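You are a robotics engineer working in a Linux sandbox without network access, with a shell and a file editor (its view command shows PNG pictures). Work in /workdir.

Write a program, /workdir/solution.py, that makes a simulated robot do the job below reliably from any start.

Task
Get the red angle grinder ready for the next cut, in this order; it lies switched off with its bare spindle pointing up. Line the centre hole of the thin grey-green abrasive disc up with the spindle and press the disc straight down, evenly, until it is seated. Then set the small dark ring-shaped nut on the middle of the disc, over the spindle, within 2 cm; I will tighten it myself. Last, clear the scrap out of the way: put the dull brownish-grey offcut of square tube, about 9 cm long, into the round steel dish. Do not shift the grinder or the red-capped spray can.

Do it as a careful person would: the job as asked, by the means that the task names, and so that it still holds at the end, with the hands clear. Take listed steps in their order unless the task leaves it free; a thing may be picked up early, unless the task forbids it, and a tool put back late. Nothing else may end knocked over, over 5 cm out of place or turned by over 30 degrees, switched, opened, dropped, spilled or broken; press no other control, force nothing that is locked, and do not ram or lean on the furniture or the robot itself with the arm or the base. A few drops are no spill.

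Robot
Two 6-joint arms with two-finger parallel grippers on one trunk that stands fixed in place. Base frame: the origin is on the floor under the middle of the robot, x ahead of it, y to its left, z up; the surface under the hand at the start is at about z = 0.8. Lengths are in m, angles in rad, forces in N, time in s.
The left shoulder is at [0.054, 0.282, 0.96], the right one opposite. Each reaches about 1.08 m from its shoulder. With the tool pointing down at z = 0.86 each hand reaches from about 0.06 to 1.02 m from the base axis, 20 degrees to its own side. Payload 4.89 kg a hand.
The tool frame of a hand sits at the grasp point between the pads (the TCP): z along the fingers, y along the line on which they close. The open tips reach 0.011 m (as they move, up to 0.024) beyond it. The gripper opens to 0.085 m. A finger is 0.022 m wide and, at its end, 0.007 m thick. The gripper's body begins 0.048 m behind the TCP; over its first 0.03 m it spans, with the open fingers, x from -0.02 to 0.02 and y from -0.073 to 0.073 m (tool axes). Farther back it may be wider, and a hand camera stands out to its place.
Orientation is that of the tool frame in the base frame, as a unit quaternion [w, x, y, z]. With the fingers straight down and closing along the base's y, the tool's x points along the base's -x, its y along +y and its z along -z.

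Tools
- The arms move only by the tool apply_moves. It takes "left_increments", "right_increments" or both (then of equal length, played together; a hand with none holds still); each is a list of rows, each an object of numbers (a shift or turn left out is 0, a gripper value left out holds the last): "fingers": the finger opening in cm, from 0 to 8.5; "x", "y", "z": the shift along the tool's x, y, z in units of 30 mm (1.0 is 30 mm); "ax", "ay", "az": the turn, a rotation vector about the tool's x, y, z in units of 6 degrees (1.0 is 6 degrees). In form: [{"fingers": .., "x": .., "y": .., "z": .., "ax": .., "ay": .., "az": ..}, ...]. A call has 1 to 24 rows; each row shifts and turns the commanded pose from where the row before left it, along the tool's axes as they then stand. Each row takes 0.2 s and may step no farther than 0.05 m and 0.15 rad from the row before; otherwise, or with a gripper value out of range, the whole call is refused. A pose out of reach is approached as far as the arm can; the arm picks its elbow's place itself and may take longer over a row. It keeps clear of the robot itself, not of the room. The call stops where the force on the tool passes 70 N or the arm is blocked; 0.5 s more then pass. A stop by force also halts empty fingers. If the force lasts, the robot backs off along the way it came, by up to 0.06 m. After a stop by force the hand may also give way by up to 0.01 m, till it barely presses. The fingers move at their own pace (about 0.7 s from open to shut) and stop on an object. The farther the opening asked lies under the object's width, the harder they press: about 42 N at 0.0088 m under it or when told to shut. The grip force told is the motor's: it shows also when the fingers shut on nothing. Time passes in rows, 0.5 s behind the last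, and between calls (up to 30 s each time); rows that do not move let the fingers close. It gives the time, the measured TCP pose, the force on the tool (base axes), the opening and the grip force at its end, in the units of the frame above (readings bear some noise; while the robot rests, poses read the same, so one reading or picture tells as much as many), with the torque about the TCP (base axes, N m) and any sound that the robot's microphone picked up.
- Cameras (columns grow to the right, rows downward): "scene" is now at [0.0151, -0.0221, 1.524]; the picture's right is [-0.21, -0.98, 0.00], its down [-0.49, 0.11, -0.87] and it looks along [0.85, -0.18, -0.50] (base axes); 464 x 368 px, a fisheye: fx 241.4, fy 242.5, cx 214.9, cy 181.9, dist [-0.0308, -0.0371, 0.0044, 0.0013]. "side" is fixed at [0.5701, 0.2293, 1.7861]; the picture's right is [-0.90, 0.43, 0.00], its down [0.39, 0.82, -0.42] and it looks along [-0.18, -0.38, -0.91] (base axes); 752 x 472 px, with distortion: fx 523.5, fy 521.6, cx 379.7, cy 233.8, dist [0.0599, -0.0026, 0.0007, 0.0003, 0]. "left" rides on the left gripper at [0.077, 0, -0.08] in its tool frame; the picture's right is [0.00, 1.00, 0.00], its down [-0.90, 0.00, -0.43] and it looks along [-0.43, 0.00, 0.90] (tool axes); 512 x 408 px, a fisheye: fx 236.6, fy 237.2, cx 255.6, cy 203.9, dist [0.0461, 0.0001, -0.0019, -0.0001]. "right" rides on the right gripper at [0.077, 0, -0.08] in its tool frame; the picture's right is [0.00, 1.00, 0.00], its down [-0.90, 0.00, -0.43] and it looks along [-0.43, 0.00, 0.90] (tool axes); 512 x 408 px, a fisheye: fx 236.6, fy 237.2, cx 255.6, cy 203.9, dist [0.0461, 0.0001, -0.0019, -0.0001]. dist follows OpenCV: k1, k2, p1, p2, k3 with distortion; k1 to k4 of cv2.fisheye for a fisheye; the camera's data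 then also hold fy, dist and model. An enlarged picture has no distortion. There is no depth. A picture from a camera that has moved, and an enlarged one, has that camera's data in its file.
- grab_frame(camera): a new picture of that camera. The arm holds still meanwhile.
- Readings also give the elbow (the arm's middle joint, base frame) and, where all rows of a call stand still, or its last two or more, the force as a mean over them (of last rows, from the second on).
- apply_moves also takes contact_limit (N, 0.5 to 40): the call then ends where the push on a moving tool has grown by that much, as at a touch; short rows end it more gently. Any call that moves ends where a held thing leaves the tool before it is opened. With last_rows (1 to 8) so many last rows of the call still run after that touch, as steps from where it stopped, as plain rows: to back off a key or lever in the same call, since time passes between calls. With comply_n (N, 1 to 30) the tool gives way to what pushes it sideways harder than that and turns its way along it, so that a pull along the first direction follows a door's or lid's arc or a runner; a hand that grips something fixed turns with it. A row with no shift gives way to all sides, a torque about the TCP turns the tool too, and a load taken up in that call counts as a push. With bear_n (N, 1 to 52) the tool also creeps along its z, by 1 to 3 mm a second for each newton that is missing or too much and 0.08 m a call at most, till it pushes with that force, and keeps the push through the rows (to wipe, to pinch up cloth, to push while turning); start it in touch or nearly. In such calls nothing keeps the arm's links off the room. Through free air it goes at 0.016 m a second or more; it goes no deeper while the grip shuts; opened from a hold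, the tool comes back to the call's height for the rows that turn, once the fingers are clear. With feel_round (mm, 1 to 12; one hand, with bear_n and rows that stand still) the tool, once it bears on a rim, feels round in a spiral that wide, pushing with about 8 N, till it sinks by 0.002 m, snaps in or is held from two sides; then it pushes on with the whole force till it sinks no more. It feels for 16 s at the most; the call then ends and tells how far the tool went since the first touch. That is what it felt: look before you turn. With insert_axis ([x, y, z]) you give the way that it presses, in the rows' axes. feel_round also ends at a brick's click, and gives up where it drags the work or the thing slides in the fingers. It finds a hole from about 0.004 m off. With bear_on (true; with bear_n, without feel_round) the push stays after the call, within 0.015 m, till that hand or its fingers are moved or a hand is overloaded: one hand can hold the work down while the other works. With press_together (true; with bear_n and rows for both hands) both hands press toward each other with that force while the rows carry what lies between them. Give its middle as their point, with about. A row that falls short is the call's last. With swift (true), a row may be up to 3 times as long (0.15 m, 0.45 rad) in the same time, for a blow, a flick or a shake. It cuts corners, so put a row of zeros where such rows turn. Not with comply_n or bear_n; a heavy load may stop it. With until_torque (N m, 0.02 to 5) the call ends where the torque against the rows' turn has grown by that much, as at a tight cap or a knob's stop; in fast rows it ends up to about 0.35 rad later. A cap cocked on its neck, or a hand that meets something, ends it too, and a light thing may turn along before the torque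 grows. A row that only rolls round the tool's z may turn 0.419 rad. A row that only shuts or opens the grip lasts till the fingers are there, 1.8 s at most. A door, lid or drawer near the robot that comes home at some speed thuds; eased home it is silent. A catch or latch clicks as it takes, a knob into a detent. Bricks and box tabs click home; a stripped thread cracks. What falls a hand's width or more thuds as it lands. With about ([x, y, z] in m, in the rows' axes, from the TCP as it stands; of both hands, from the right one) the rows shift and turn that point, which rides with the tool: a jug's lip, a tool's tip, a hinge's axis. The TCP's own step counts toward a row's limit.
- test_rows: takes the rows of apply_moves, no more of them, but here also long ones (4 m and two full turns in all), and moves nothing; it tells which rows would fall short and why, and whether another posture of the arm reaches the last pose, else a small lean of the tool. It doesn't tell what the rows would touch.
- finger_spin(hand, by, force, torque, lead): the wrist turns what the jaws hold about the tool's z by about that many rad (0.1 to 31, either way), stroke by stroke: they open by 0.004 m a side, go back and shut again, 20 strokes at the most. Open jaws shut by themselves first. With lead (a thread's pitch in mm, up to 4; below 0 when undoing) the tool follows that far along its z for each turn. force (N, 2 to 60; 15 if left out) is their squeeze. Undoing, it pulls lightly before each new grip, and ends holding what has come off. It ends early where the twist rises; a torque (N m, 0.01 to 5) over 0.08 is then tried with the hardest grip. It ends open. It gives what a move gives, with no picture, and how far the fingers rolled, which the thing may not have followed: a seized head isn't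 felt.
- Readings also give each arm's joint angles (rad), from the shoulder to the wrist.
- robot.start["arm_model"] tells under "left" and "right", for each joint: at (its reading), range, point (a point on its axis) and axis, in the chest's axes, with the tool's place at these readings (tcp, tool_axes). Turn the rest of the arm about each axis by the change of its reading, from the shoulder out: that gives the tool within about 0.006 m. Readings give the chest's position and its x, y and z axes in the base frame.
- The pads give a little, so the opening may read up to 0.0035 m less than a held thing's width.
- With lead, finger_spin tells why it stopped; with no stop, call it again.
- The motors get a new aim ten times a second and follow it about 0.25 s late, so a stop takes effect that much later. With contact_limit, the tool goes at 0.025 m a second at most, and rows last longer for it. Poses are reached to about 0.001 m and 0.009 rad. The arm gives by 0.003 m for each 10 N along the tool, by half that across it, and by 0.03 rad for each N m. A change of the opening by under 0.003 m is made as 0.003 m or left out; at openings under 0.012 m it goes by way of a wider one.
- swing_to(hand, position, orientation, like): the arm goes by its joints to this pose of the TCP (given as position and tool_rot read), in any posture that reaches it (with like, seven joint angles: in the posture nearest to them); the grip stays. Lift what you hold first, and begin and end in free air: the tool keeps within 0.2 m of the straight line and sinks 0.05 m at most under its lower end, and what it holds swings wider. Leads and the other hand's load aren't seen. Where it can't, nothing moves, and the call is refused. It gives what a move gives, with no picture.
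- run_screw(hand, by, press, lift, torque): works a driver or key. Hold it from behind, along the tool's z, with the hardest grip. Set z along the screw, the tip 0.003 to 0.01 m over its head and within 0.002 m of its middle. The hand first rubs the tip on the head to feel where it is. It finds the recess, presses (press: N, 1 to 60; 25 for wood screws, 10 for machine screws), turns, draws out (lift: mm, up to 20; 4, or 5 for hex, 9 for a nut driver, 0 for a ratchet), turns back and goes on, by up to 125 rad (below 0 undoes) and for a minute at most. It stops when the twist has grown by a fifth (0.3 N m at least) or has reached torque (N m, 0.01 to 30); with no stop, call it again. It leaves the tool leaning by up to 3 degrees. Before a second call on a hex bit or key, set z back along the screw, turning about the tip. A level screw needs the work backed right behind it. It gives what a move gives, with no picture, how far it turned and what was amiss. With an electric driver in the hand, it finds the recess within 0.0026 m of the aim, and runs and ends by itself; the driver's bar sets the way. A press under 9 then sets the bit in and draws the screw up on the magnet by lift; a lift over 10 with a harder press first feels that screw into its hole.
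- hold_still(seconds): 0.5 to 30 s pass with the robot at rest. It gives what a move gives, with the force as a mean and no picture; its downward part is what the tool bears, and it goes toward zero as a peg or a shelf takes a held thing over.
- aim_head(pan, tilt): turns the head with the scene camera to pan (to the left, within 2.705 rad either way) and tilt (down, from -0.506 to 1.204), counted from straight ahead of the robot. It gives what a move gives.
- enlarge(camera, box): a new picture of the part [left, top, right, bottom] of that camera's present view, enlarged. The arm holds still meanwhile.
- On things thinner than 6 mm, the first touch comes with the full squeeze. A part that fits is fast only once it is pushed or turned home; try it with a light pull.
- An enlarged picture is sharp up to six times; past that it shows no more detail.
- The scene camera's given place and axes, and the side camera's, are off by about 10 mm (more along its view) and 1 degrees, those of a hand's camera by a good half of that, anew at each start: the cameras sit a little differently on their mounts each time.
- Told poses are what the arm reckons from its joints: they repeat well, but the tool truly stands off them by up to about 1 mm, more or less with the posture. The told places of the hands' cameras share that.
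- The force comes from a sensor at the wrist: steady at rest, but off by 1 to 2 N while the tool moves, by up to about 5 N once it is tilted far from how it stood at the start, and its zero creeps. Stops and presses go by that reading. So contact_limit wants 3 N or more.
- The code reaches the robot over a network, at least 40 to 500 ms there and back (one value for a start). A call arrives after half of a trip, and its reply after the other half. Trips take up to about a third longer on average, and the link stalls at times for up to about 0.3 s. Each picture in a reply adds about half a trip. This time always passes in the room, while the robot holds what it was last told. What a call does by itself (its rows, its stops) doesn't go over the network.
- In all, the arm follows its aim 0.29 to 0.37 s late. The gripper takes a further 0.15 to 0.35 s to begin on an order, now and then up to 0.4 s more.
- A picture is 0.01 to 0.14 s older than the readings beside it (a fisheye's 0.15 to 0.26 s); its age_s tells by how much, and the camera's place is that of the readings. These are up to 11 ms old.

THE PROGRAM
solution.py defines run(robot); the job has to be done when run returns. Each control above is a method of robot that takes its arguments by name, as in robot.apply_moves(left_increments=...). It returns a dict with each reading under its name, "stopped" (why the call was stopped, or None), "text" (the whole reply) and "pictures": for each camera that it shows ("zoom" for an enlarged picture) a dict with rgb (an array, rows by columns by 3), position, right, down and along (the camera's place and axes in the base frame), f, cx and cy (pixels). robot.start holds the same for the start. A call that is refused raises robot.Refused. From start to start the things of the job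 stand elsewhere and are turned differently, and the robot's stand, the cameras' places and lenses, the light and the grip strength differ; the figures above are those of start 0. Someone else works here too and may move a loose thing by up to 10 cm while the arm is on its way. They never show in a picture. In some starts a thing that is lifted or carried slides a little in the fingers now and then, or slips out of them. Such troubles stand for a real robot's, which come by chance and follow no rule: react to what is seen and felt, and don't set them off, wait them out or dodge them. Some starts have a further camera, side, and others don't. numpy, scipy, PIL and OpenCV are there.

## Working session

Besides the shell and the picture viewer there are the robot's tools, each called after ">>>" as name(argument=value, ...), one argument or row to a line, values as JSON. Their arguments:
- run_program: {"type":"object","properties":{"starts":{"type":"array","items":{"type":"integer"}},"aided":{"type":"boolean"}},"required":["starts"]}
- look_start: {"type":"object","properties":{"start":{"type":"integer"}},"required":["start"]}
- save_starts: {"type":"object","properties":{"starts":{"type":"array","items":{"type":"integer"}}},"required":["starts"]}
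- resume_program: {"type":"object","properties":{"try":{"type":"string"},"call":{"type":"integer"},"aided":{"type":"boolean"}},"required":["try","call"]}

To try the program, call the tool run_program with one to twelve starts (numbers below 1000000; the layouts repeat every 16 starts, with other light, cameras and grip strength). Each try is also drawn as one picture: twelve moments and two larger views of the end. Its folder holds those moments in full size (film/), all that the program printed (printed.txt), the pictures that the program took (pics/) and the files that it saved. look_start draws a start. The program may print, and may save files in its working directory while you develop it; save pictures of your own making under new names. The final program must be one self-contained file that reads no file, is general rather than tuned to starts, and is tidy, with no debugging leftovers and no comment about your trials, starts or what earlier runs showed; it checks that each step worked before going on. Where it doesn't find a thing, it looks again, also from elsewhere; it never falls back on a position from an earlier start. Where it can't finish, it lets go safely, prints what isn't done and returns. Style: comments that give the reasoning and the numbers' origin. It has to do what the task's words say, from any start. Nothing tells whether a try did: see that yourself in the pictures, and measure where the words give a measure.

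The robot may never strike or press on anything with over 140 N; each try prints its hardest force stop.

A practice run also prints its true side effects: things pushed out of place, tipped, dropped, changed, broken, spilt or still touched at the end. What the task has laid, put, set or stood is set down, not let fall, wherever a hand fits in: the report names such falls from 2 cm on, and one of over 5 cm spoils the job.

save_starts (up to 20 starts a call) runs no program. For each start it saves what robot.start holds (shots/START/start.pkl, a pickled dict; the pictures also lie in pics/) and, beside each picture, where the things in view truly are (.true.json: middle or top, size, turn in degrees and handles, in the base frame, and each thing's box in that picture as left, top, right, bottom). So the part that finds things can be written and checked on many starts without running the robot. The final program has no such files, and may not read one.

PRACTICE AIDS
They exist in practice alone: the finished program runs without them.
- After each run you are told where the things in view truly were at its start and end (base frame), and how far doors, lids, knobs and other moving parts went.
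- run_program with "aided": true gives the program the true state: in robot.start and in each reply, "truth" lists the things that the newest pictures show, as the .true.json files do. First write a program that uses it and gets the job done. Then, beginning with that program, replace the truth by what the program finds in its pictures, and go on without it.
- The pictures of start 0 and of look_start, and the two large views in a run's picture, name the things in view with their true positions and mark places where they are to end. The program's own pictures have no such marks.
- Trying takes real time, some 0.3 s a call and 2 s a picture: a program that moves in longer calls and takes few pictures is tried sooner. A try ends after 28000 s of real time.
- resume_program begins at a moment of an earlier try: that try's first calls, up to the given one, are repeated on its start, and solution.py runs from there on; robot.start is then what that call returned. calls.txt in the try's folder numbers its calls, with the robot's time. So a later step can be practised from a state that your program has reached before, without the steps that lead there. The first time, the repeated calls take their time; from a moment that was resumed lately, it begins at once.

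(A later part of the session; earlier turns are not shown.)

```bash
cd /workdir; cat src/a_geom.py src/b_vision.py src/c_cal.py src/d_things.py
```

```text
import re

import cv2
import numpy as np
from scipy.optimize import least_squares
from scipy.spatial.transform import Rotation

UP = np.array([0.0, 0.0, 1.0])
DOWN = np.diag([-1.0, 1.0, -1.0])   # fingers down, closing along the base's y


class Trouble(Exception):
    """A step can't be done."""


class Setback(Trouble):
    """A step went wrong in a way that a fresh attempt may mend."""


def turn(vector):
    return Rotation.from_rotvec(vector).as_matrix()


def flat(angle):
    return np.array([np.cos(angle), np.sin(angle), 0.0])


def at_height(point, z):
    return np.array([point[0], point[1], z])


def apart(a, b):
    """The distance between two points as seen from above."""
    return np.hypot(a[0] - b[0], a[1] - b[1])


def down(yaw):
    return turn(yaw * UP) @ DOWN


def level(heading, dip=0.0):
    """Fingers pointing along `heading`, `dip` below the level, one above the other."""
    along = np.cos(dip) * flat(heading) - np.sin(dip) * UP
    across = flat(heading - np.pi / 2)
    return np.stack([across, np.cross(along, across), along], 1)


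class View:
    """A picture with its camera. `mount` (shift and turn in the camera's own
    axes) is what has to be added to the told place to get the true one."""

    def __init__(self, picture, mount=None):
        self.picture = picture
        self.rgb = np.asarray(picture["rgb"], np.float32)
        self.focal = np.array([picture["f"], picture.get("fy", picture["f"])])
        self.middle = np.array([picture["cx"], picture["cy"]])
        self.dist = picture["dist"] if picture.get("model") == "fisheye" else None
        axes = np.array([picture["right"], picture["down"], picture["along"]]).T
        self.told = np.array(picture["position"]), Rotation.from_matrix(axes).as_matrix()
        self.remount(np.zeros(6) if mount is None else mount)

    def remount(self, mount):
        place, axes = self.told
        self.place = place + axes @ mount[:3]
        self.axes = axes @ turn(mount[3:])

    def pixels(self, points):
        local = (np.asarray(points) - self.place) @ self.axes
        if self.dist is None:
            scale = 1 / np.maximum(local[..., 2], 1e-6)
        else:
            radius = np.maximum(np.hypot(local[..., 0], local[..., 1]), 1e-9)
            angle = np.arctan2(radius, local[..., 2])
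            scale = angle * np.polyval([*self.dist[3::-1], 1.0], angle ** 2) / radius
        return local[..., :2] * scale[..., None] * self.focal + self.middle

    def sample(self, points):
        """The colours at a 2-d array of points, and which of them are in view."""
        uv = self.pixels(points).astype(np.float32)
        rows, columns = self.rgb.shape[:2]
        seen = (uv >= 0).all(-1) & (uv[..., 0] <= columns - 1) & (uv[..., 1] <= rows - 1)
        if self.dist is not None:
            # A whole picture has a dark rim from 1.05 rad outward, and the open
            # fingers fill its lower part but for a strip between them.
            across, down = np.moveaxis((uv - self.middle) / self.focal, -1, 0)
            seen &= (np.hypot(across, down) < 1.05) & ((down < 0.1) | (np.abs(across) < 0.2) & (down < 0.5))
        colours = cv2.remap(self.rgb, uv[..., 0], uv[..., 1], cv2.INTER_CUBIC,
                            borderMode=cv2.BORDER_REPLICATE)
        return colours, seen


class Grid:
    """A level square of points; rows run along the base's x, columns along y."""

    def __init__(self, centre, half, step):
        self.step = step
        count = int(round(half / step))
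        self.corner = np.asarray(centre, float) - [count * step, count * step, 0]
        self.points = self.at(*np.mgrid[:2 * count + 1, :2 * count + 1])

    def at(self, row, column):
        row, column = np.asarray(row, float), np.asarray(column, float)
        return self.corner + self.step * np.stack([row, column, 0 * row], -1)


def rings(*radii):
    """An outline of circles about one centre: points and their normals, as complex numbers."""
    normals = np.exp(2j * np.pi * np.arange(72) / 72)
    return np.concatenate([r * normals for r in radii]), np.tile(normals, len(radii))


def rectangle(length, width):
    along, across = np.linspace(-0.45, 0.45, 36) * length, np.linspace(-0.35, 0.35, 12) * width
    points = np.r_[along + 0.5j * width, 0.5 * length + 1j * across]
    normals = np.r_[np.full(36, 1j), np.ones(12)]
    return np.r_[points, -points], np.r_[normals, -normals]


def in_plane(z):
    return np.stack([z.real, z.imag, 0 * z.real], -1)


def tones(colours):
    """Brightness, warmth (red over blue) and greenness, as logarithms, so that
    exposure and colour cast only add a constant."""
    red, green, blue = np.moveaxis(np.log(np.maximum(colours, 0) + 8), -1, 0)
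    return np.stack([(red + green + blue) / 3, red - blue, green - (red + blue) / 2], -1)


# Shadows change the brightness alone, so a change of hue says more about an outline.
EDGE_WEIGHTS = np.array([1.0, 1.5, 1.5], np.float32)


def edge_field(views, grid):
    """Per grid point, the direction of the edge there (as a doubled angle, so
    that dark-to-light equals light-to-dark) times its clearness from 0 to 1.
    It is a mean over the views: only edges at the grid's height coincide."""
    total, count = 0, 0
    for view in views:
        colours, seen = view.sample(grid.points)
        if seen.sum() < 100:
            continue
        smooth = cv2.GaussianBlur(tones(colours) * EDGE_WEIGHTS, (0, 0), 1.0)
        rows, columns = np.gradient(smooth, axis=(0, 1))
        energy = (rows ** 2 + columns ** 2).sum(-1)
        field = ((rows + 1j * columns) ** 2).sum(-1) / (energy + 6 * np.median(energy[seen]) + 1e-7)
        total, count = total + field * seen, count + seen
    return total / (count + 0.3) + np.zeros(grid.points.shape[:2])


def search(views, outline, centre, half, step, heights, angles=(0.0,)):
    """The places (score, position, angle) where a level outline fits best, best first."""
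    points, normals = outline
    reach = int(np.abs(points).max() / step) + 2
    best = None
    for z in heights:
        grid = Grid(at_height(centre, z), half + reach * step, step)
        field = edge_field(views, grid)
        for angle in angles:
            cells = np.round(points * np.exp(1j * angle) / step) + reach * (1 + 1j)
            kernel = np.zeros((2 * reach + 1,) * 2, complex)
            np.add.at(kernel, (cells.real.astype(int), cells.imag.astype(int)),
                      (normals * np.exp(1j * angle)) ** 2 / len(points))
            score = sum(cv2.filter2D(np.float32(part(field)), -1, np.float32(part(kernel)))
                        for part in (np.real, np.imag))[reach:-reach, reach:-reach]
            now = np.stack([score, 0 * score + z, 0 * score + angle])
            best = now if best is None else np.where(score > best[0], now, best)
    peaks = np.argwhere(best[0] >= cv2.dilate(best[0], np.ones((reach | 1,) * 2)))
    peaks = sorted(peaks, key=lambda cell: -best[0][tuple(cell)])[:30]
    return [(best[0, r, c], at_height(grid.at(r + reach, c + reach), best[1, r, c]), best[2, r, c])
            for r, c in peaks]


def fit(views, outline, position, angle=0.0, span=0.004, loose=0.0):
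    """Fits a level outline to the edges within `span` of it. `loose` is how far
    its height may be off. Gives position, angle and the share of it that was seen."""
    points, normals = outline
    start = np.r_[position, angle]
    pose, prior = start.copy(), np.array([1.0, 1.0, loose + 1e-6, 0.3])

    def placed(pose):
        spin = np.exp(1j * pose[3])
        return pose[:3] + in_plane(points * spin), in_plane(normals * spin)

    for reach in (span, span / 2, span / 3):
        where, out = placed(pose)
        offsets = np.linspace(-1.3, 1.3, 41) * reach
        edges = []
        for view in views:
            # Three neighbouring lines across the edge, to even out the grain.
            colours, seen = zip(*(view.sample(where[:, None] + offsets[:, None] * out[:, None]
                                              + side * reach * np.cross(UP, out)[:, None])
                                  for side in (-0.2, 0, 0.2)))
            smooth = cv2.GaussianBlur(tones(np.mean(colours, 0)) * EDGE_WEIGHTS, (13, 1), 2.0)
            slope = np.linalg.norm(np.gradient(smooth, axis=1), axis=-1)
            peak = (slope * np.exp(-0.5 * (offsets / reach) ** 2))[:, 2:-2].argmax(1) + 2
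            index = np.arange(len(peak))
            for _ in range(2):
                peak += (slope[index, peak + 1] > slope[index, peak]) & (peak < 38)
                peak -= (slope[index, peak - 1] > slope[index, peak]) & (peak > 2)
            before, top, after = (slope[index, peak + k] for k in (-1, 0, 1))
            good = seen[1].all(1) & (top >= before) & (top > after)
            shift = offsets[peak] + (offsets[1] - offsets[0]) * 0.5 * (before - after) / (before - 2 * top + after - 1e-9)
            edges += [(i, view.place, where[i] + shift[i] * out[i] - view.place) for i in index[good]]
        if len(edges) < 12:
            return pose[:3], pose[3], 0.0
        index, places, rays = map(np.array, zip(*edges))

        def misses(pose):
            where, out = placed(pose)
            hits = places + rays * ((pose[2] - places[:, 2]) / rays[:, 2])[:, None]
            return ((hits - where[index]) * out[index]).sum(1)

        pose = least_squares(lambda p: np.r_[misses(p) / (0.15 * reach), 0.5 * (p - start) / prior],
                             pose, loss="cauchy", x_scale=[0.001, 0.001, 0.001, 0.02]).x
    return pose[:3], pose[3], (np.abs(misses(pose)) < span / 8).sum() / (len(points) * len(views))


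def against_bench(views, points, bench):
    """Per view, the tones at a 2-d array of points less the bench's own (the
    median of what the view shows round `bench`); nan where they are out of view."""
    around, result = Grid(bench, 0.25, 0.01).points, []
    for view in views:
        colours, seen = view.sample(around)
        usual = np.median(tones(colours[seen]), 0) if seen.any() else np.nan
        colours, seen = view.sample(points)
        result.append(np.where(seen[..., None], tones(colours) - usual, np.nan))
    return np.ma.masked_invalid(result)


def texture(view, grid):
    """The view's picture of the grid's plane with the shading taken out, and its usable part."""
    colours, seen = view.sample(grid.points)
    grey = tones(colours)[..., 0]
    grey = cv2.GaussianBlur(grey, (0, 0), 1.0) - cv2.GaussianBlur(grey, (0, 0), 6)
    grey /= np.sqrt(cv2.GaussianBlur(grey * grey, (0, 0), 8) + 1e-4)
    return np.uint8(np.clip(128 + 45 * grey, 0, 255)), cv2.erode(np.uint8(seen), np.ones((21, 21)))


def tracks(views, centre):
    """Spots on the bench that three or more views show: per spot and view, where
    its ray meets the plane through `centre` (nan where it is not seen)."""
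    grid = Grid(centre, 0.33, 0.0015)
    textures, patch, found = [texture(view, grid) for view in views], (21, 21), []
    for first, mask in textures:
        spots = cv2.goodFeaturesToTrack(first, 150, 0.05, 14, mask=mask, blockSize=9)
        if spots is None:
            continue
        places = np.full((len(spots), len(views), 3), np.nan)
        for k, (second, usable) in enumerate(textures):
            there, forth, _ = cv2.calcOpticalFlowPyrLK(first, second, spots, None, winSize=patch, maxLevel=2)
            home, back, _ = cv2.calcOpticalFlowPyrLK(second, first, there, None, winSize=patch, maxLevel=2)
            columns, rows = np.clip(np.round(there[:, 0]).astype(int), 0, len(first) - 1).T
            returned = np.linalg.norm(home - spots, axis=-1)[:, 0] < 0.5
            for i in np.flatnonzero(forth[:, 0] & back[:, 0] & usable[rows, columns] & returned):
                patches = (cv2.getRectSubPix(image, patch, tuple(map(float, at[i, 0])))
                           for image, at in ((first, spots), (second, there)))
                if cv2.matchTemplate(*patches, cv2.TM_CCOEFF_NORMED)[0, 0] > 0.6:
                    places[i, k] = grid.at(there[i, 0, 1], there[i, 0, 0])
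        found.append(places[np.isfinite(places[..., 0]).sum(1) >= 3])
    return np.concatenate(found)


def calibrate(views, centre):
    """Finds how one hand's camera truly sits (it is told only to about 6 mm and
    0.01 rad): the mount at which the rays to each spot meet. Gives the mount
    and the height of the bench, the level that most spots share."""
    mount = np.zeros(6)
    for _ in range(2):
        places = tracks(views, centre)
        if len(places) < 40:
            raise Trouble("the bench shows too little to calibrate a hand's camera")
        shown = np.isfinite(places[..., 0])
        rays = np.stack([(np.nan_to_num(places[:, k]) - view.place) @ view.axes for k, view in enumerate(views)], 1)
        rays /= np.linalg.norm(rays, axis=-1, keepdims=True)

        def meet(mount):
            for view in views:
                view.remount(mount)
            aims = np.stack([rays[:, k] @ view.axes.T for k, view in enumerate(views)], 1)
            eyes = np.array([view.place for view in views])
            across = (np.eye(3) - aims[..., None] * aims[..., None, :]) * shown[..., None, None]
            spots = np.linalg.solve(across.sum(1), np.einsum("nkij,kj->ni", across, eyes)[..., None])[..., 0]
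            to = spots[:, None] - eyes
            return spots, np.cross(to / np.linalg.norm(to, axis=-1, keepdims=True), aims) * shown[..., None]

        # False matches are weighed down by degrees, to a miss of a quarter pixel (0.001 rad).
        weights = np.ones(len(places))
        for allowed in (0.008, 0.004, 0.002, 0.001, 0.001):
            mount = least_squares(lambda m: np.r_[(meet(m)[1] * weights[:, None, None])[shown].ravel() / 0.001,
                                                  m[:3] / 0.006, m[3:] / 0.01],
                                  mount, x_scale=0.001, max_nfev=3).x
            spots, misses = meet(mount)
            weights = 1 / (1 + (misses ** 2).sum((1, 2)) / (2 * shown.sum(1) - 3) / allowed ** 2)
        heights = spots[weights > 0.5, 2]
        alike = np.abs(heights[:, None] - heights) < 0.002
        centre = at_height(centre, np.median(heights[alike[alike.sum(1).argmax()]]))
    return mount, centre[2]


class Thing:
    """How a thing looks from above: the outline of its top, the heights over the
    bench at which that may lie, and the tones of `face` against the rusty bench."""

    def __init__(self, name, outline, heights, step, face, tone, angles=(0.0,), size=(0.0, 0.0), shiny=False):
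        self.name, self.outline, self.heights, self.step = name, outline, np.array(heights), step
        self.face, self.tone, self.angles = face[0], np.array(tone), angles
        self.length, self.width = size
        # Brightness depends on gloss and shade, so it gets far more room than hue. What mirrors
        # the lamps may take nearly any tone, and has to show a clearer outline instead.
        self.room, self.least = ([np.inf, 0.3, 0.15], 0.42) if shiny else ([0.45, 0.12, 0.05], 0.33)

    def find(self, views, centre, half):
        """Its position and angle within `half` of `centre` (a point of the bench), or None."""
        places = search(views, self.outline, centre, half, self.step, centre[2] + self.heights, self.angles)
        for score, position, angle in places:
            face = position + in_plane(self.face * np.exp(1j * angle))[None]
            tone = np.ma.median(against_bench(views, face, centre).reshape(-1, 3), 0).filled(np.inf)
            if score > self.least and (np.abs(tone - self.tone) < self.room).all():
                return fit(views, self.outline, position, angle, 2.5 * self.step, np.ptp(self.heights) / 4)[:2]
        return None


def pinpoint(views, name, outline, position, angle=0.0, within=0.008, loose=0.0):
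    """Where close views show an outline that is expected `within` some mm of `position`."""
    score, position, angle = search(views, outline, position, within, 0.0006, [position[2]], [angle])[0]
    if score < 0.22:
        raise Setback(f"the {name} is not where it was")
    return fit(views, outline, position, angle, 0.002, loose)[:2]


# Sizes as the hand cameras measure them; the disc's are printed on it (102 x 16).
DISC_RADIUS, DISC_THICK = 0.051, 0.0024
NUT_THICK, PITCH = 0.0075, 0.0015   # an M10 thread
SPINDLE_OVER_DISC, LEAD_IN = 0.0107, 0.0016   # a loose nut sinks onto the spindle by the lead-in
DISH_RADIUS, DISH_HEIGHT, DISH_FLOOR = 0.075, 0.042, 0.014
CAN_RADIUS = 0.033

DISC = Thing("disc", rings(DISC_RADIUS), np.arange(0, 0.26, 0.006), 0.003, rings(0.045), (0.09, -0.40, 0.09))
HUB = rings(0.008, 0.0125)     # the hole and the metal ring round it
FLANGE = rings(0.0148)         # the face that the disc lies on
SPINDLE = Thing("spindle", rings(0.005), np.arange(0.07, 0.11, 0.005), 0.0015, rings(0.002), (0.55, -0.28, 0.05))
NUT = Thing("nut", rings(0.016, 0.0053), [NUT_THICK], 0.0015, rings(0.011), (-0.08, -0.29, 0.06),
            size=(0.032, 0.032))
# One end is mitred, so the offcut's top is shorter than its 9 cm.
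OFFCUT = Thing("offcut", rectangle(0.07, 0.021), [0.02, 0.02 + DISH_FLOOR], 0.0015, rectangle(0.04, 0.01),
               (0.19, -0.20, 0.02), np.radians(np.arange(0, 180, 6)), size=(0.092, 0.022))
DISH = Thing("dish", rings(DISH_RADIUS - 0.001), [DISH_HEIGHT], 0.002, rings(0.04), (0.25, -0.22, 0.04),
             shiny=True)


class Grinder:
    """The grinder's spindle is too small to be told from all else on the bench,
    so it is sought only beyond the two ends of the long red body."""
    name = "grinder's spindle"

    @staticmethod
    def find(views, centre, half):
        grid = Grid(centre + 0.05 * UP, half, 0.004)
        tone = np.ma.median(against_bench(views, grid.points, centre), 0).filled(0)
        count, labels = cv2.connectedComponents(np.uint8((tone[..., 1] > 0.25) & (tone[..., 2] < -0.2)))
        for body in sorted((grid.points[labels == k] for k in range(1, count)), key=len, reverse=True)[:2]:
            middle = body.mean(0)
            axis = np.linalg.svd(body - middle, full_matrices=False)[2][0]
            along = (body - middle) @ axis
            if np.ptp(along) < 0.1:
                continue
            for end in (along.max() + 0.06, along.min() - 0.06):
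                found = SPINDLE.find(views, at_height(middle + end * axis, centre[2]), 0.045)
                if found:
                    to_body = middle - found[0]
                    return found[0], np.arctan2(to_body[1], to_body[0])
        return None


def clutter(views, centre, half):
    """Columns (x, y, top, radius) where nearly all views show something other than
    the bench. Their heights are unknown; 4 cm covers the tubes and hand tools."""
    grid = Grid(centre + 0.01 * UP, half, 0.005)
    odd = (np.abs(against_bench(views, grid.points, centre)[..., 1]) > 0.17).mean(0).filled(0) > 0.7
    return np.array([[x, y, centre[2] + 0.04, 0.003] for x, y, _ in grid.points[odd]]).reshape(-1, 4)


def crowding(position, axes, opening, columns):
    """How badly a hand at this pose crowds the columns: 0 with 15 mm of room all round."""
    pad = opening / 2 + 0.003
    balls = np.array([[0, side * y, z, radius] for side in (-1, 1) for y, z, radius in
                      ((pad, 0.014, 0.011), (pad, -0.008, 0.012), (0.04, -0.035, 0.02), (0.053, -0.065, 0.021))]
                     + [[0.082, 0, -0.10, 0.026], [-0.045, 0, -0.105, 0.03]]   # the camera, and a box opposite
                     + [[0, 0, z, 0.042] for z in np.arange(-0.10, -0.3, -0.03)])
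    centres = position + balls[:, :3] @ axes.T
    aside = np.linalg.norm(centres[:, None, :2] - columns[:, :2], axis=-1) - columns[:, 3]
    above = centres[:, None, 2] - columns[:, 2]
    room = np.hypot(np.maximum(aside, 0), np.maximum(above, 0)) - balls[:, 3:]
    return (np.maximum(1 - room / 0.015, 0) ** 2 * (columns[:, 3] / 0.003) ** 2).sum()
```

```bash
cd /workdir; cat dev/debug.py; cat dev/exp.py; cat dev/mk.sh; cat dev/lg.sh; cat dev/vv.py; ls runs | tail -30; ls dev
```

```text
# ---- development logging ----
import sys as _sys, pickle as _pickle, traceback as _tb, time as _time
np.set_printoptions(precision=4, suppress=True, linewidth=250)
_LOG = open('log.txt', 'w'); _N = [0]; _TRUTH = {}; _CALL = [0]
def _who():
    f = _sys._getframe(2); names = []
    while f:
        if f.f_code.co_name == 'run': break
        if isinstance(f.f_locals.get('self'), Job): names.append('%s:%d' % (f.f_code.co_name, f.f_lineno))
        f = f.f_back
    return names[0] if names else ''
def _note(*a): print(*a, file=_LOG, flush=True)
_do = Link.do
def _do2(self, control, **k):
    r = _do(self, control, **k); s = self.state; _CALL[0] += 1
    hands = [h for h in ('left', 'right') if h + '_increments' in k or k.get('hand') == h]
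    opts = {a: round(b, 1) for a, b in k.items() if not a.endswith('increments') and a not in ('position', 'orientation', 'like', 'hand', 'insert_axis')}
    heard = [l for l in s['text'].splitlines() if l.startswith('heard')]
    for h in hands[:1] if len(hands) == 1 else []:
        _note('#%d %.1f %s %s n%d' % (_CALL[0], s['t'], _who(), h[0].upper(), len(k.get(h + '_increments', []))), s[h + '_position'], 'F', s[h + '_contact_force'], 'op', s[h + '_opening'], 'J56', s[h + '_joint angles'][5:], opts or '', (r or '')[:90], heard or '', *(['RF', s['right_contact_force'][2], s['right_position'][2]] if 'bear_n' in k else []))
    return r
Link.do = _do2
class _Spy:
    def __init__(self, robot): self._r = robot
    def __getattr__(self, n):
        f = getattr(self._r, n)
        if n not in ('grab_frame', 'enlarge'): return f
        def g(**k):
            r = f(**k); _CALL[0] += 1
            for t in r.get('truth', []): _TRUTH[t['name']] = t
            return r
        return g
_look = Hand.look
def _look2(self, point=None, radius=None):
    v = _look(self, point, radius); v.n = _N[0]; _N[0] += 1
    _pickle.dump({'picture': v.picture, 'mount': self.mount, 'truth': dict(_TRUTH), 'who': _who(), 'tool': (self.position, self.axes), 'point': point}, open('v%03d.pkl' % v.n, 'wb'))
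    
    return v
Hand.look = _look2
_NAMES = {'disc': 'spare abrasive disc', 'nut': 'knurled flange nut', 'spindle': 'grinder spindle', 'offcut': 'dull tube offcut', 'dish': 'steel parts dish'}
def _true(name):
    t = _TRUTH.get(_NAMES.get(name))
    return '' if not t else 'TRUE %s %s' % (t['centre'], t.get('tilt', t.get('axis')))
_LAST = {}
_search = search
def search(*a, **k):
    r = _search(*a, **k); _LAST['scores'] = np.round([x[0] for x in r[:3]], 2); return r
_fit = fit
def fit(*a, **k):
    r = _fit(*a, **k); _LAST['share'] = round(r[2], 2); return r
_pinpoint = pinpoint
def pinpoint(views, name, outline, position, *a, **k):
    r = None
    try:
        r = _pinpoint(views, name, outline, position, *a, **k); return r
    finally:
        _note('  PIN', _who(), name, [v.n for v in views], 'guess', position, '->', r and r[0], r and round(np.degrees(r[1])), _LAST.get('scores', [0])[:1], _LAST.get('share'), _true(name))
_find = Thing.find
def _find2(self, views, centre, half):
    r = _find(self, views, centre, half)
    _note('  FIND', self.name, [v.n for v in views], '->', r and r[0], r and round(np.degrees(r[1])), _LAST.get('scores'), _LAST.get('share'), _true(self.name)); return r
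Thing.find = _find2
_nod = Job.nut_on_disc
def _nod2(self):
    r = _nod(self); _note('  NOD', r, 'hub', self.hub, _LAST.get('scores'), _true('nut')); return r
Job.nut_on_disc = _nod2
_calibrate = calibrate
def calibrate(*a):
    r = _calibrate(*a); _note('  CAL', r); return r
_init = Trouble.__init__
def _init2(self, *a):
    _init(self, *a); _note('!! TROUBLE', _who(), *a)
Trouble.__init__ = _init2
_run = run
def run(robot):
    try:
        _run(_Spy(robot))
    except Exception:
        _note(_tb.format_exc()); print(_tb.format_exc()[-600:])
# experiment harness: appended after src + debug
class _H(Hand):
    def __init__(self, link, name, mount=None):
        self.link, self.name, self.side = link, name, 1 if name == "left" else -1
        self.mount = np.zeros(6) if mount is None else mount
        self.load = None; self.in_hand = np.zeros(3)
        self.lens = View(link.robot.grab_frame(camera=name)["pictures"][name])
        self.lens_on_tool = self.axes.T @ (self.lens.place - self.position), self.axes.T @ self.lens.axes
def T(name, *keys):
    t = _TRUTH.get(_NAMES.get(name, name), {})
    return ' '.join(str(t.get(k)) for k in (keys or ('centre', 'tilt')))
def run(robot):
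    try: exp(_Spy(robot))
    except Exception: print(_tb.format_exc()[-900:])
#!/bin/sh
cd /workdir; cat src/*.py dev/debug.py dev/exp.py $1 > solution.py
#!/bin/sh
# lg.sh RUN FROM_PATTERN TO_PATTERN
sed -n "/$2/,/${3:-NEVER}/p" /workdir/runs/$1*/log.txt | sed -e 's/stopped in row \([0-9]*\) ([a-z]* hand): /STOP\1 /' -e 's/the force on the tool changed by as much as was asked; the/touch/' -e 's/ J56 \[[^]]*\]//' -e 's/, / /g' -e 's/  */ /g' -e "s/{'contact_limit': \(.\)}/cl\1/" -e 's/guess \[[^]]*\] //'| cut -c1-170
import sys,pickle,glob
sys.path.insert(0,'/workdir')
from mont import mont
import cv2
d=glob.glob('/workdir/runs/'+sys.argv[1]+'*')[0]; cols=int(sys.argv[2]); sc=float(sys.argv[3])
ims=[]
for n in sys.argv[4:]:
    r=pickle.load(open(f'{d}/v{int(n):03d}.pkl','rb')); im=r['picture']['rgb'].copy()
    cv2.putText(im,n,(5,25),0,0.8,(255,255,0),2); ims.append(im)
    print(n,r['who'],{k[:9]:(v['centre'],v.get('tilt',v.get('axis'))) for k,v in r['truth'].items() if k in('spare abrasive disc','knurled flange nut','grinder spindle')})
mont(ims,cols,'/tmp/v.png',sc)
012_start7
013_start1
014_start1
015_start1
015_start2
016_start1
017_start1
018_start1
019_start1
020_start1
021_start1
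022_start1
023_start1
024_start0
024_start1
024_start2
024_start3
025_start1
025_start10
025_start11
025_start12
025_start13
025_start14
025_start4
025_start5
025_start6
025_start7
025_start8
025_start9
026_start9
base.py
common.py
debug.py
e10.py
e11.py
e2.py
e3.py
e4.py
e5.py
e6.py
e7.py
e8.py
e9.py
exp.py
kin.py
lg.sh
mk.sh
mounts012.pkl
t_cache.py
t_cal.py
t_det.py
t_map.py
ts.py
view.py
vv.py
x1.py
x2.py
x3.py
x4.py
x5.py
```

```bash
cd /workdir; cp -r src src_v1; for r in 024_start1 025_start1 025_start6 025_start14 025_start7; do echo "== $r"; grep -B4 -A3 TROUBLE runs/$r/log.txt | sed -e 's/ J56 \[[^]]*\]//' -e 's/, / /g' -e 's/  */ /g' | cut -c1-190 | head -24; done
```

```text
== 024_start1
#73 139.0 pick:722 L n3 [0.5508 -0.0089 0.8242] F [-0.5 0.7 -0.1] op 0.0461 
 PIN pick:723 nut [27] guess [ 0.551 -0.0087 0.8065] -> [ 0.551 -0.0086 0.8065] -6 [0.67] 0.97 TRUE [0.55 -0.01 0.804] 0
#75 140.6 pick:724 L n1 [0.5507 -0.0089 0.8242] F [0.0 0.6 0.3] op 0.0319 
#76 142.4 travel:660 L n24 [0.5396 0.0076 0.9318] F [-0.6 0.6 -0.3] op 0.0273 stopped in row 6 (left hand): the held thing left the tool; the commanded pose is now the 
!! TROUBLE travel:660 the nut has slipped out of the fingers
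#77 143.8 withdraw:952 L n1 [0.5396 0.0076 0.9318] F [-0.3 0.2 -0.2] op 0.04 
#78 145.8 rise:650 L n6 [0.5396 0.0073 1.0857] F [0.3 -0.1 -0.1] op 0.04 
#79 148.9 travel:660 L n12 [0.5199 0.3003 1.1143] F [-0.5 0.5 -0.2] op 0.04 
--
#101 180.3 pick:722 L n3 [0.5507 -0.0167 0.8244] F [-0.2 -0.1 0.1] op 0.0461 
 PIN pick:723 nut [36] guess [ 0.5506 -0.0163 0.8067] -> [ 0.5509 -0.0164 0.8067] 5 [0.67] 0.99 TRUE [0.55 -0.018 0.804] 0
#103 181.9 pick:724 L n1 [0.5507 -0.0167 0.8244] F [-0.5 -0.1 0.1] op 0.0319 
#104 183.3 travel:660 L n24 [0.549 -0.0159 0.931] F [0.3 0.7 -0.2] op 0.0273 stopped in row 5 (left hand): the held thing left the tool; the commanded pose is now the 
!! TROUBLE travel:660 the nut has slipped out of the fingers
#105 184.7 withdraw:952 L n1 [0.5493 -0.0159 0.9306] F [0.2 0.2 -0.3] op 0.04 
#106 186.7 rise:650 L n6 [0.5493 -0.0157 1.0858] F [0.8 0.4 0.1] op 0.04 
#107 189.9 travel:660 L n12 [0.5199 0.3001 1.1147] F [-0.1 0.2 0.0] op 0.04 
--
#122 208.7 pick:706 L n1 [0.5796 -0.077 1.0991] F [0.0 0.4 -0.6] op 0.0461 
#123 211.5 travel:660 L n10 [0.5502 -0.0285 0.923] F [0.2 0.1 0.0] op 0.0461 
 PIN pick:709 nut [43] guess [ 0.5504 -0.0281 0.8067] -> [ 0.5514 -0.0272 0.8067] -6 [0.71] 0.98 TRUE [0.551 -0.029 0.804] 0
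#125 213.7 pick:710 L n6 [0.5522 -0.0272 0.8508] F [-0.1 -0.1 -0.1] op 0.0461 
!! TROUBLE pick:709 the nut is not where it was
 PIN pick:709 nut [44] guess [ 0.5514 -0.0272 0.8067] -> None None [0.05] 0.98 TRUE [0.563 0.047 0.804] 0
== 025_start1
== 025_start6
#75 172.4 pick:725 L n3 [0.551 0.0408 0.8232] F [-0.5 0.2 0.4] op 0.0459 
 PIN pick:726 nut [28] guess [0.5505 0.0411 0.8067] -> [0.5505 0.0407 0.8067] -5 [0.66] 0.99 TRUE [0.55 0.04 0.804] 0
#77 175.5 pick:727 L n1 [0.551 0.0408 0.8234] F [-0.4 0.1 0.0] op 0.0319 
#78 180.8 travel:663 L n24 [0.3949 0.2565 0.9328] F [0.4 -0.9 0.3] op 0.0227 stopped in row 22 (left hand): the held thing left the tool; the commanded pose is now the ['heard: thud']
!! TROUBLE travel:663 the nut has slipped out of the fingers
#79 182.5 withdraw:958 L n1 [0.395 0.2569 0.9333] F [0.2 -0.8 0.3] op 0.0409 
#80 184.7 rise:653 L n6 [0.3951 0.2569 1.0845] F [0.2 -0.6 0.2] op 0.0409 
#81 190.2 travel:663 L n22 [0.5195 0.2997 1.1146] F [-1.0 0.1 0.4] op 0.0409 
== 025_start14
#78 177.6 pick:725 L n3 [0.4999 0.0411 0.8242] F [-0.6 0.4 0.5] op 0.0465 
 PIN pick:726 nut [29] guess [0.5001 0.0407 0.8074] -> [0.4999 0.0406 0.8074] -5 [0.67] 0.98 TRUE [0.5 0.04 0.804] 0
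#80 180.8 pick:727 L n1 [0.4999 0.041 0.8244] F [-0.9 0.0 0.1] op 0.0319 
#81 183.1 travel:663 L n24 [0.4767 0.0751 0.9325] F [-0.5 -0.4 0.1] op 0.0227 stopped in row 7 (left hand): the held thing left the tool; the commanded pose is now the 
!! TROUBLE travel:663 the nut has slipped out of the fingers
#82 184.8 withdraw:958 L n1 [0.4766 0.0752 0.9326] F [-0.5 -0.5 0.1] op 0.04 
#83 187.1 rise:653 L n6 [0.4767 0.076 1.0846] F [-0.4 -0.2 0.0] op 0.04 
#84 190.1 travel:663 L n10 [0.5197 0.2992 1.1147] F [-0.5 -0.2 0.0] op 0.04 
== 025_start7
#71 160.4 pick:709 L n1 [0.5301 -0.0197 1.1009] F [0.3 -0.3 -0.4] op 0.0464 
#72 163.4 travel:663 L n10 [0.4995 0.0403 0.9241] F [0.1 -0.4 0.5] op 0.0464 
 PIN pick:712 nut [26] guess [0.5 0.0401 0.8073] -> [0.5005 0.0405 0.8073] -3 [0.72] 0.96 TRUE [0.5 0.04 0.804] 0
#74 166.2 pick:713 L n6 [0.5003 0.0402 0.8507] F [0.9 -0.2 0.1] op 0.0464 
!! TROUBLE pick:712 the nut is not where it was
 PIN pick:712 nut [27] guess [0.5005 0.0405 0.8073] -> None None [0.05] 0.96 TRUE [0.487 0.09 0.804] 0
#76 168.1 withdraw:958 L n1 [0.5003 0.0402 0.8508] F [0.8 -0.4 0.0] op 0.0464 
#77 170.8 rise:653 L n8 [0.4999 0.0405 1.0845] F [1.1 -0.5 -0.3] op 0.0464 
--
 PIN pick:712 nut [32] guess [0.4881 0.0904 0.8073] -> [0.4881 0.0904 0.8073] 9 [0.63] 0.94 TRUE [0.487 0.09 0.804] 0
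#91 194.3 pick:713 L n3 [0.4882 0.0908 0.8394] F [0.9 -0.8 0.3] op 0.0464 
#92 199.1 pick:715 L n23 [0.4884 0.0901 0.8222] F [0.2 -0.8 0.4] op 0.0464 {'contact_limit': 3} stopped in row 19 (left hand): the force on the tool changed by as much as was asked; the 
#93 200.6 pick:725 L n3 [0.4882 0.0904 0.8243] F [0.2 -0.6 -0.3] op 0.0464 
!! TROUBLE pick:726 the nut is not where it was
 PIN pick:726 nut [33] guess [0.4881 0.0904 0.8078] -> None None [0.09] 0.94 TRUE [0.487 0.09 0.804] 0
#95 202.4 withdraw:958 L n1 [0.4882 0.0904 0.8243] F [0.3 -0.5 -0.5] op 0.0464 
#96 205.2 rise:653 L n9 [0.4883 0.0911 1.0838] F [0.8 -1.1 -0.3] op 0.0464 
--
 PIN pick:712 nut [38] guess [0.4882 0.0904 0.8078] -> [0.488 0.0906 0.8078] 9 [0.61] 0.96 TRUE [0.487 0.09 0.804] 0
#110 228.3 pick:713 L n3 [0.4879 0.0905 0.8392] F [0.4 -1.2 0.2] op 0.0464 
#111 233.1 pick:715 L n22 [0.4882 0.0906 0.8223] F [0.3 -1.2 1.1] op 0.0464 {'contact_limit': 3} stopped in row 20 (left hand): the force on the tool changed by as much as was asked; the 
#112 234.8 pick:725 L n3 [0.4881 0.0904 0.824] F [0.9 -1.3 -0.1] op 0.0464 
!! TROUBLE pick:726 the nut is not where it was
 PIN pick:726 nut [39] guess [0.488 0.0906 0.8079] -> None None [0.07] 0.96 TRUE [0.487 0.09 0.804] 0
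```

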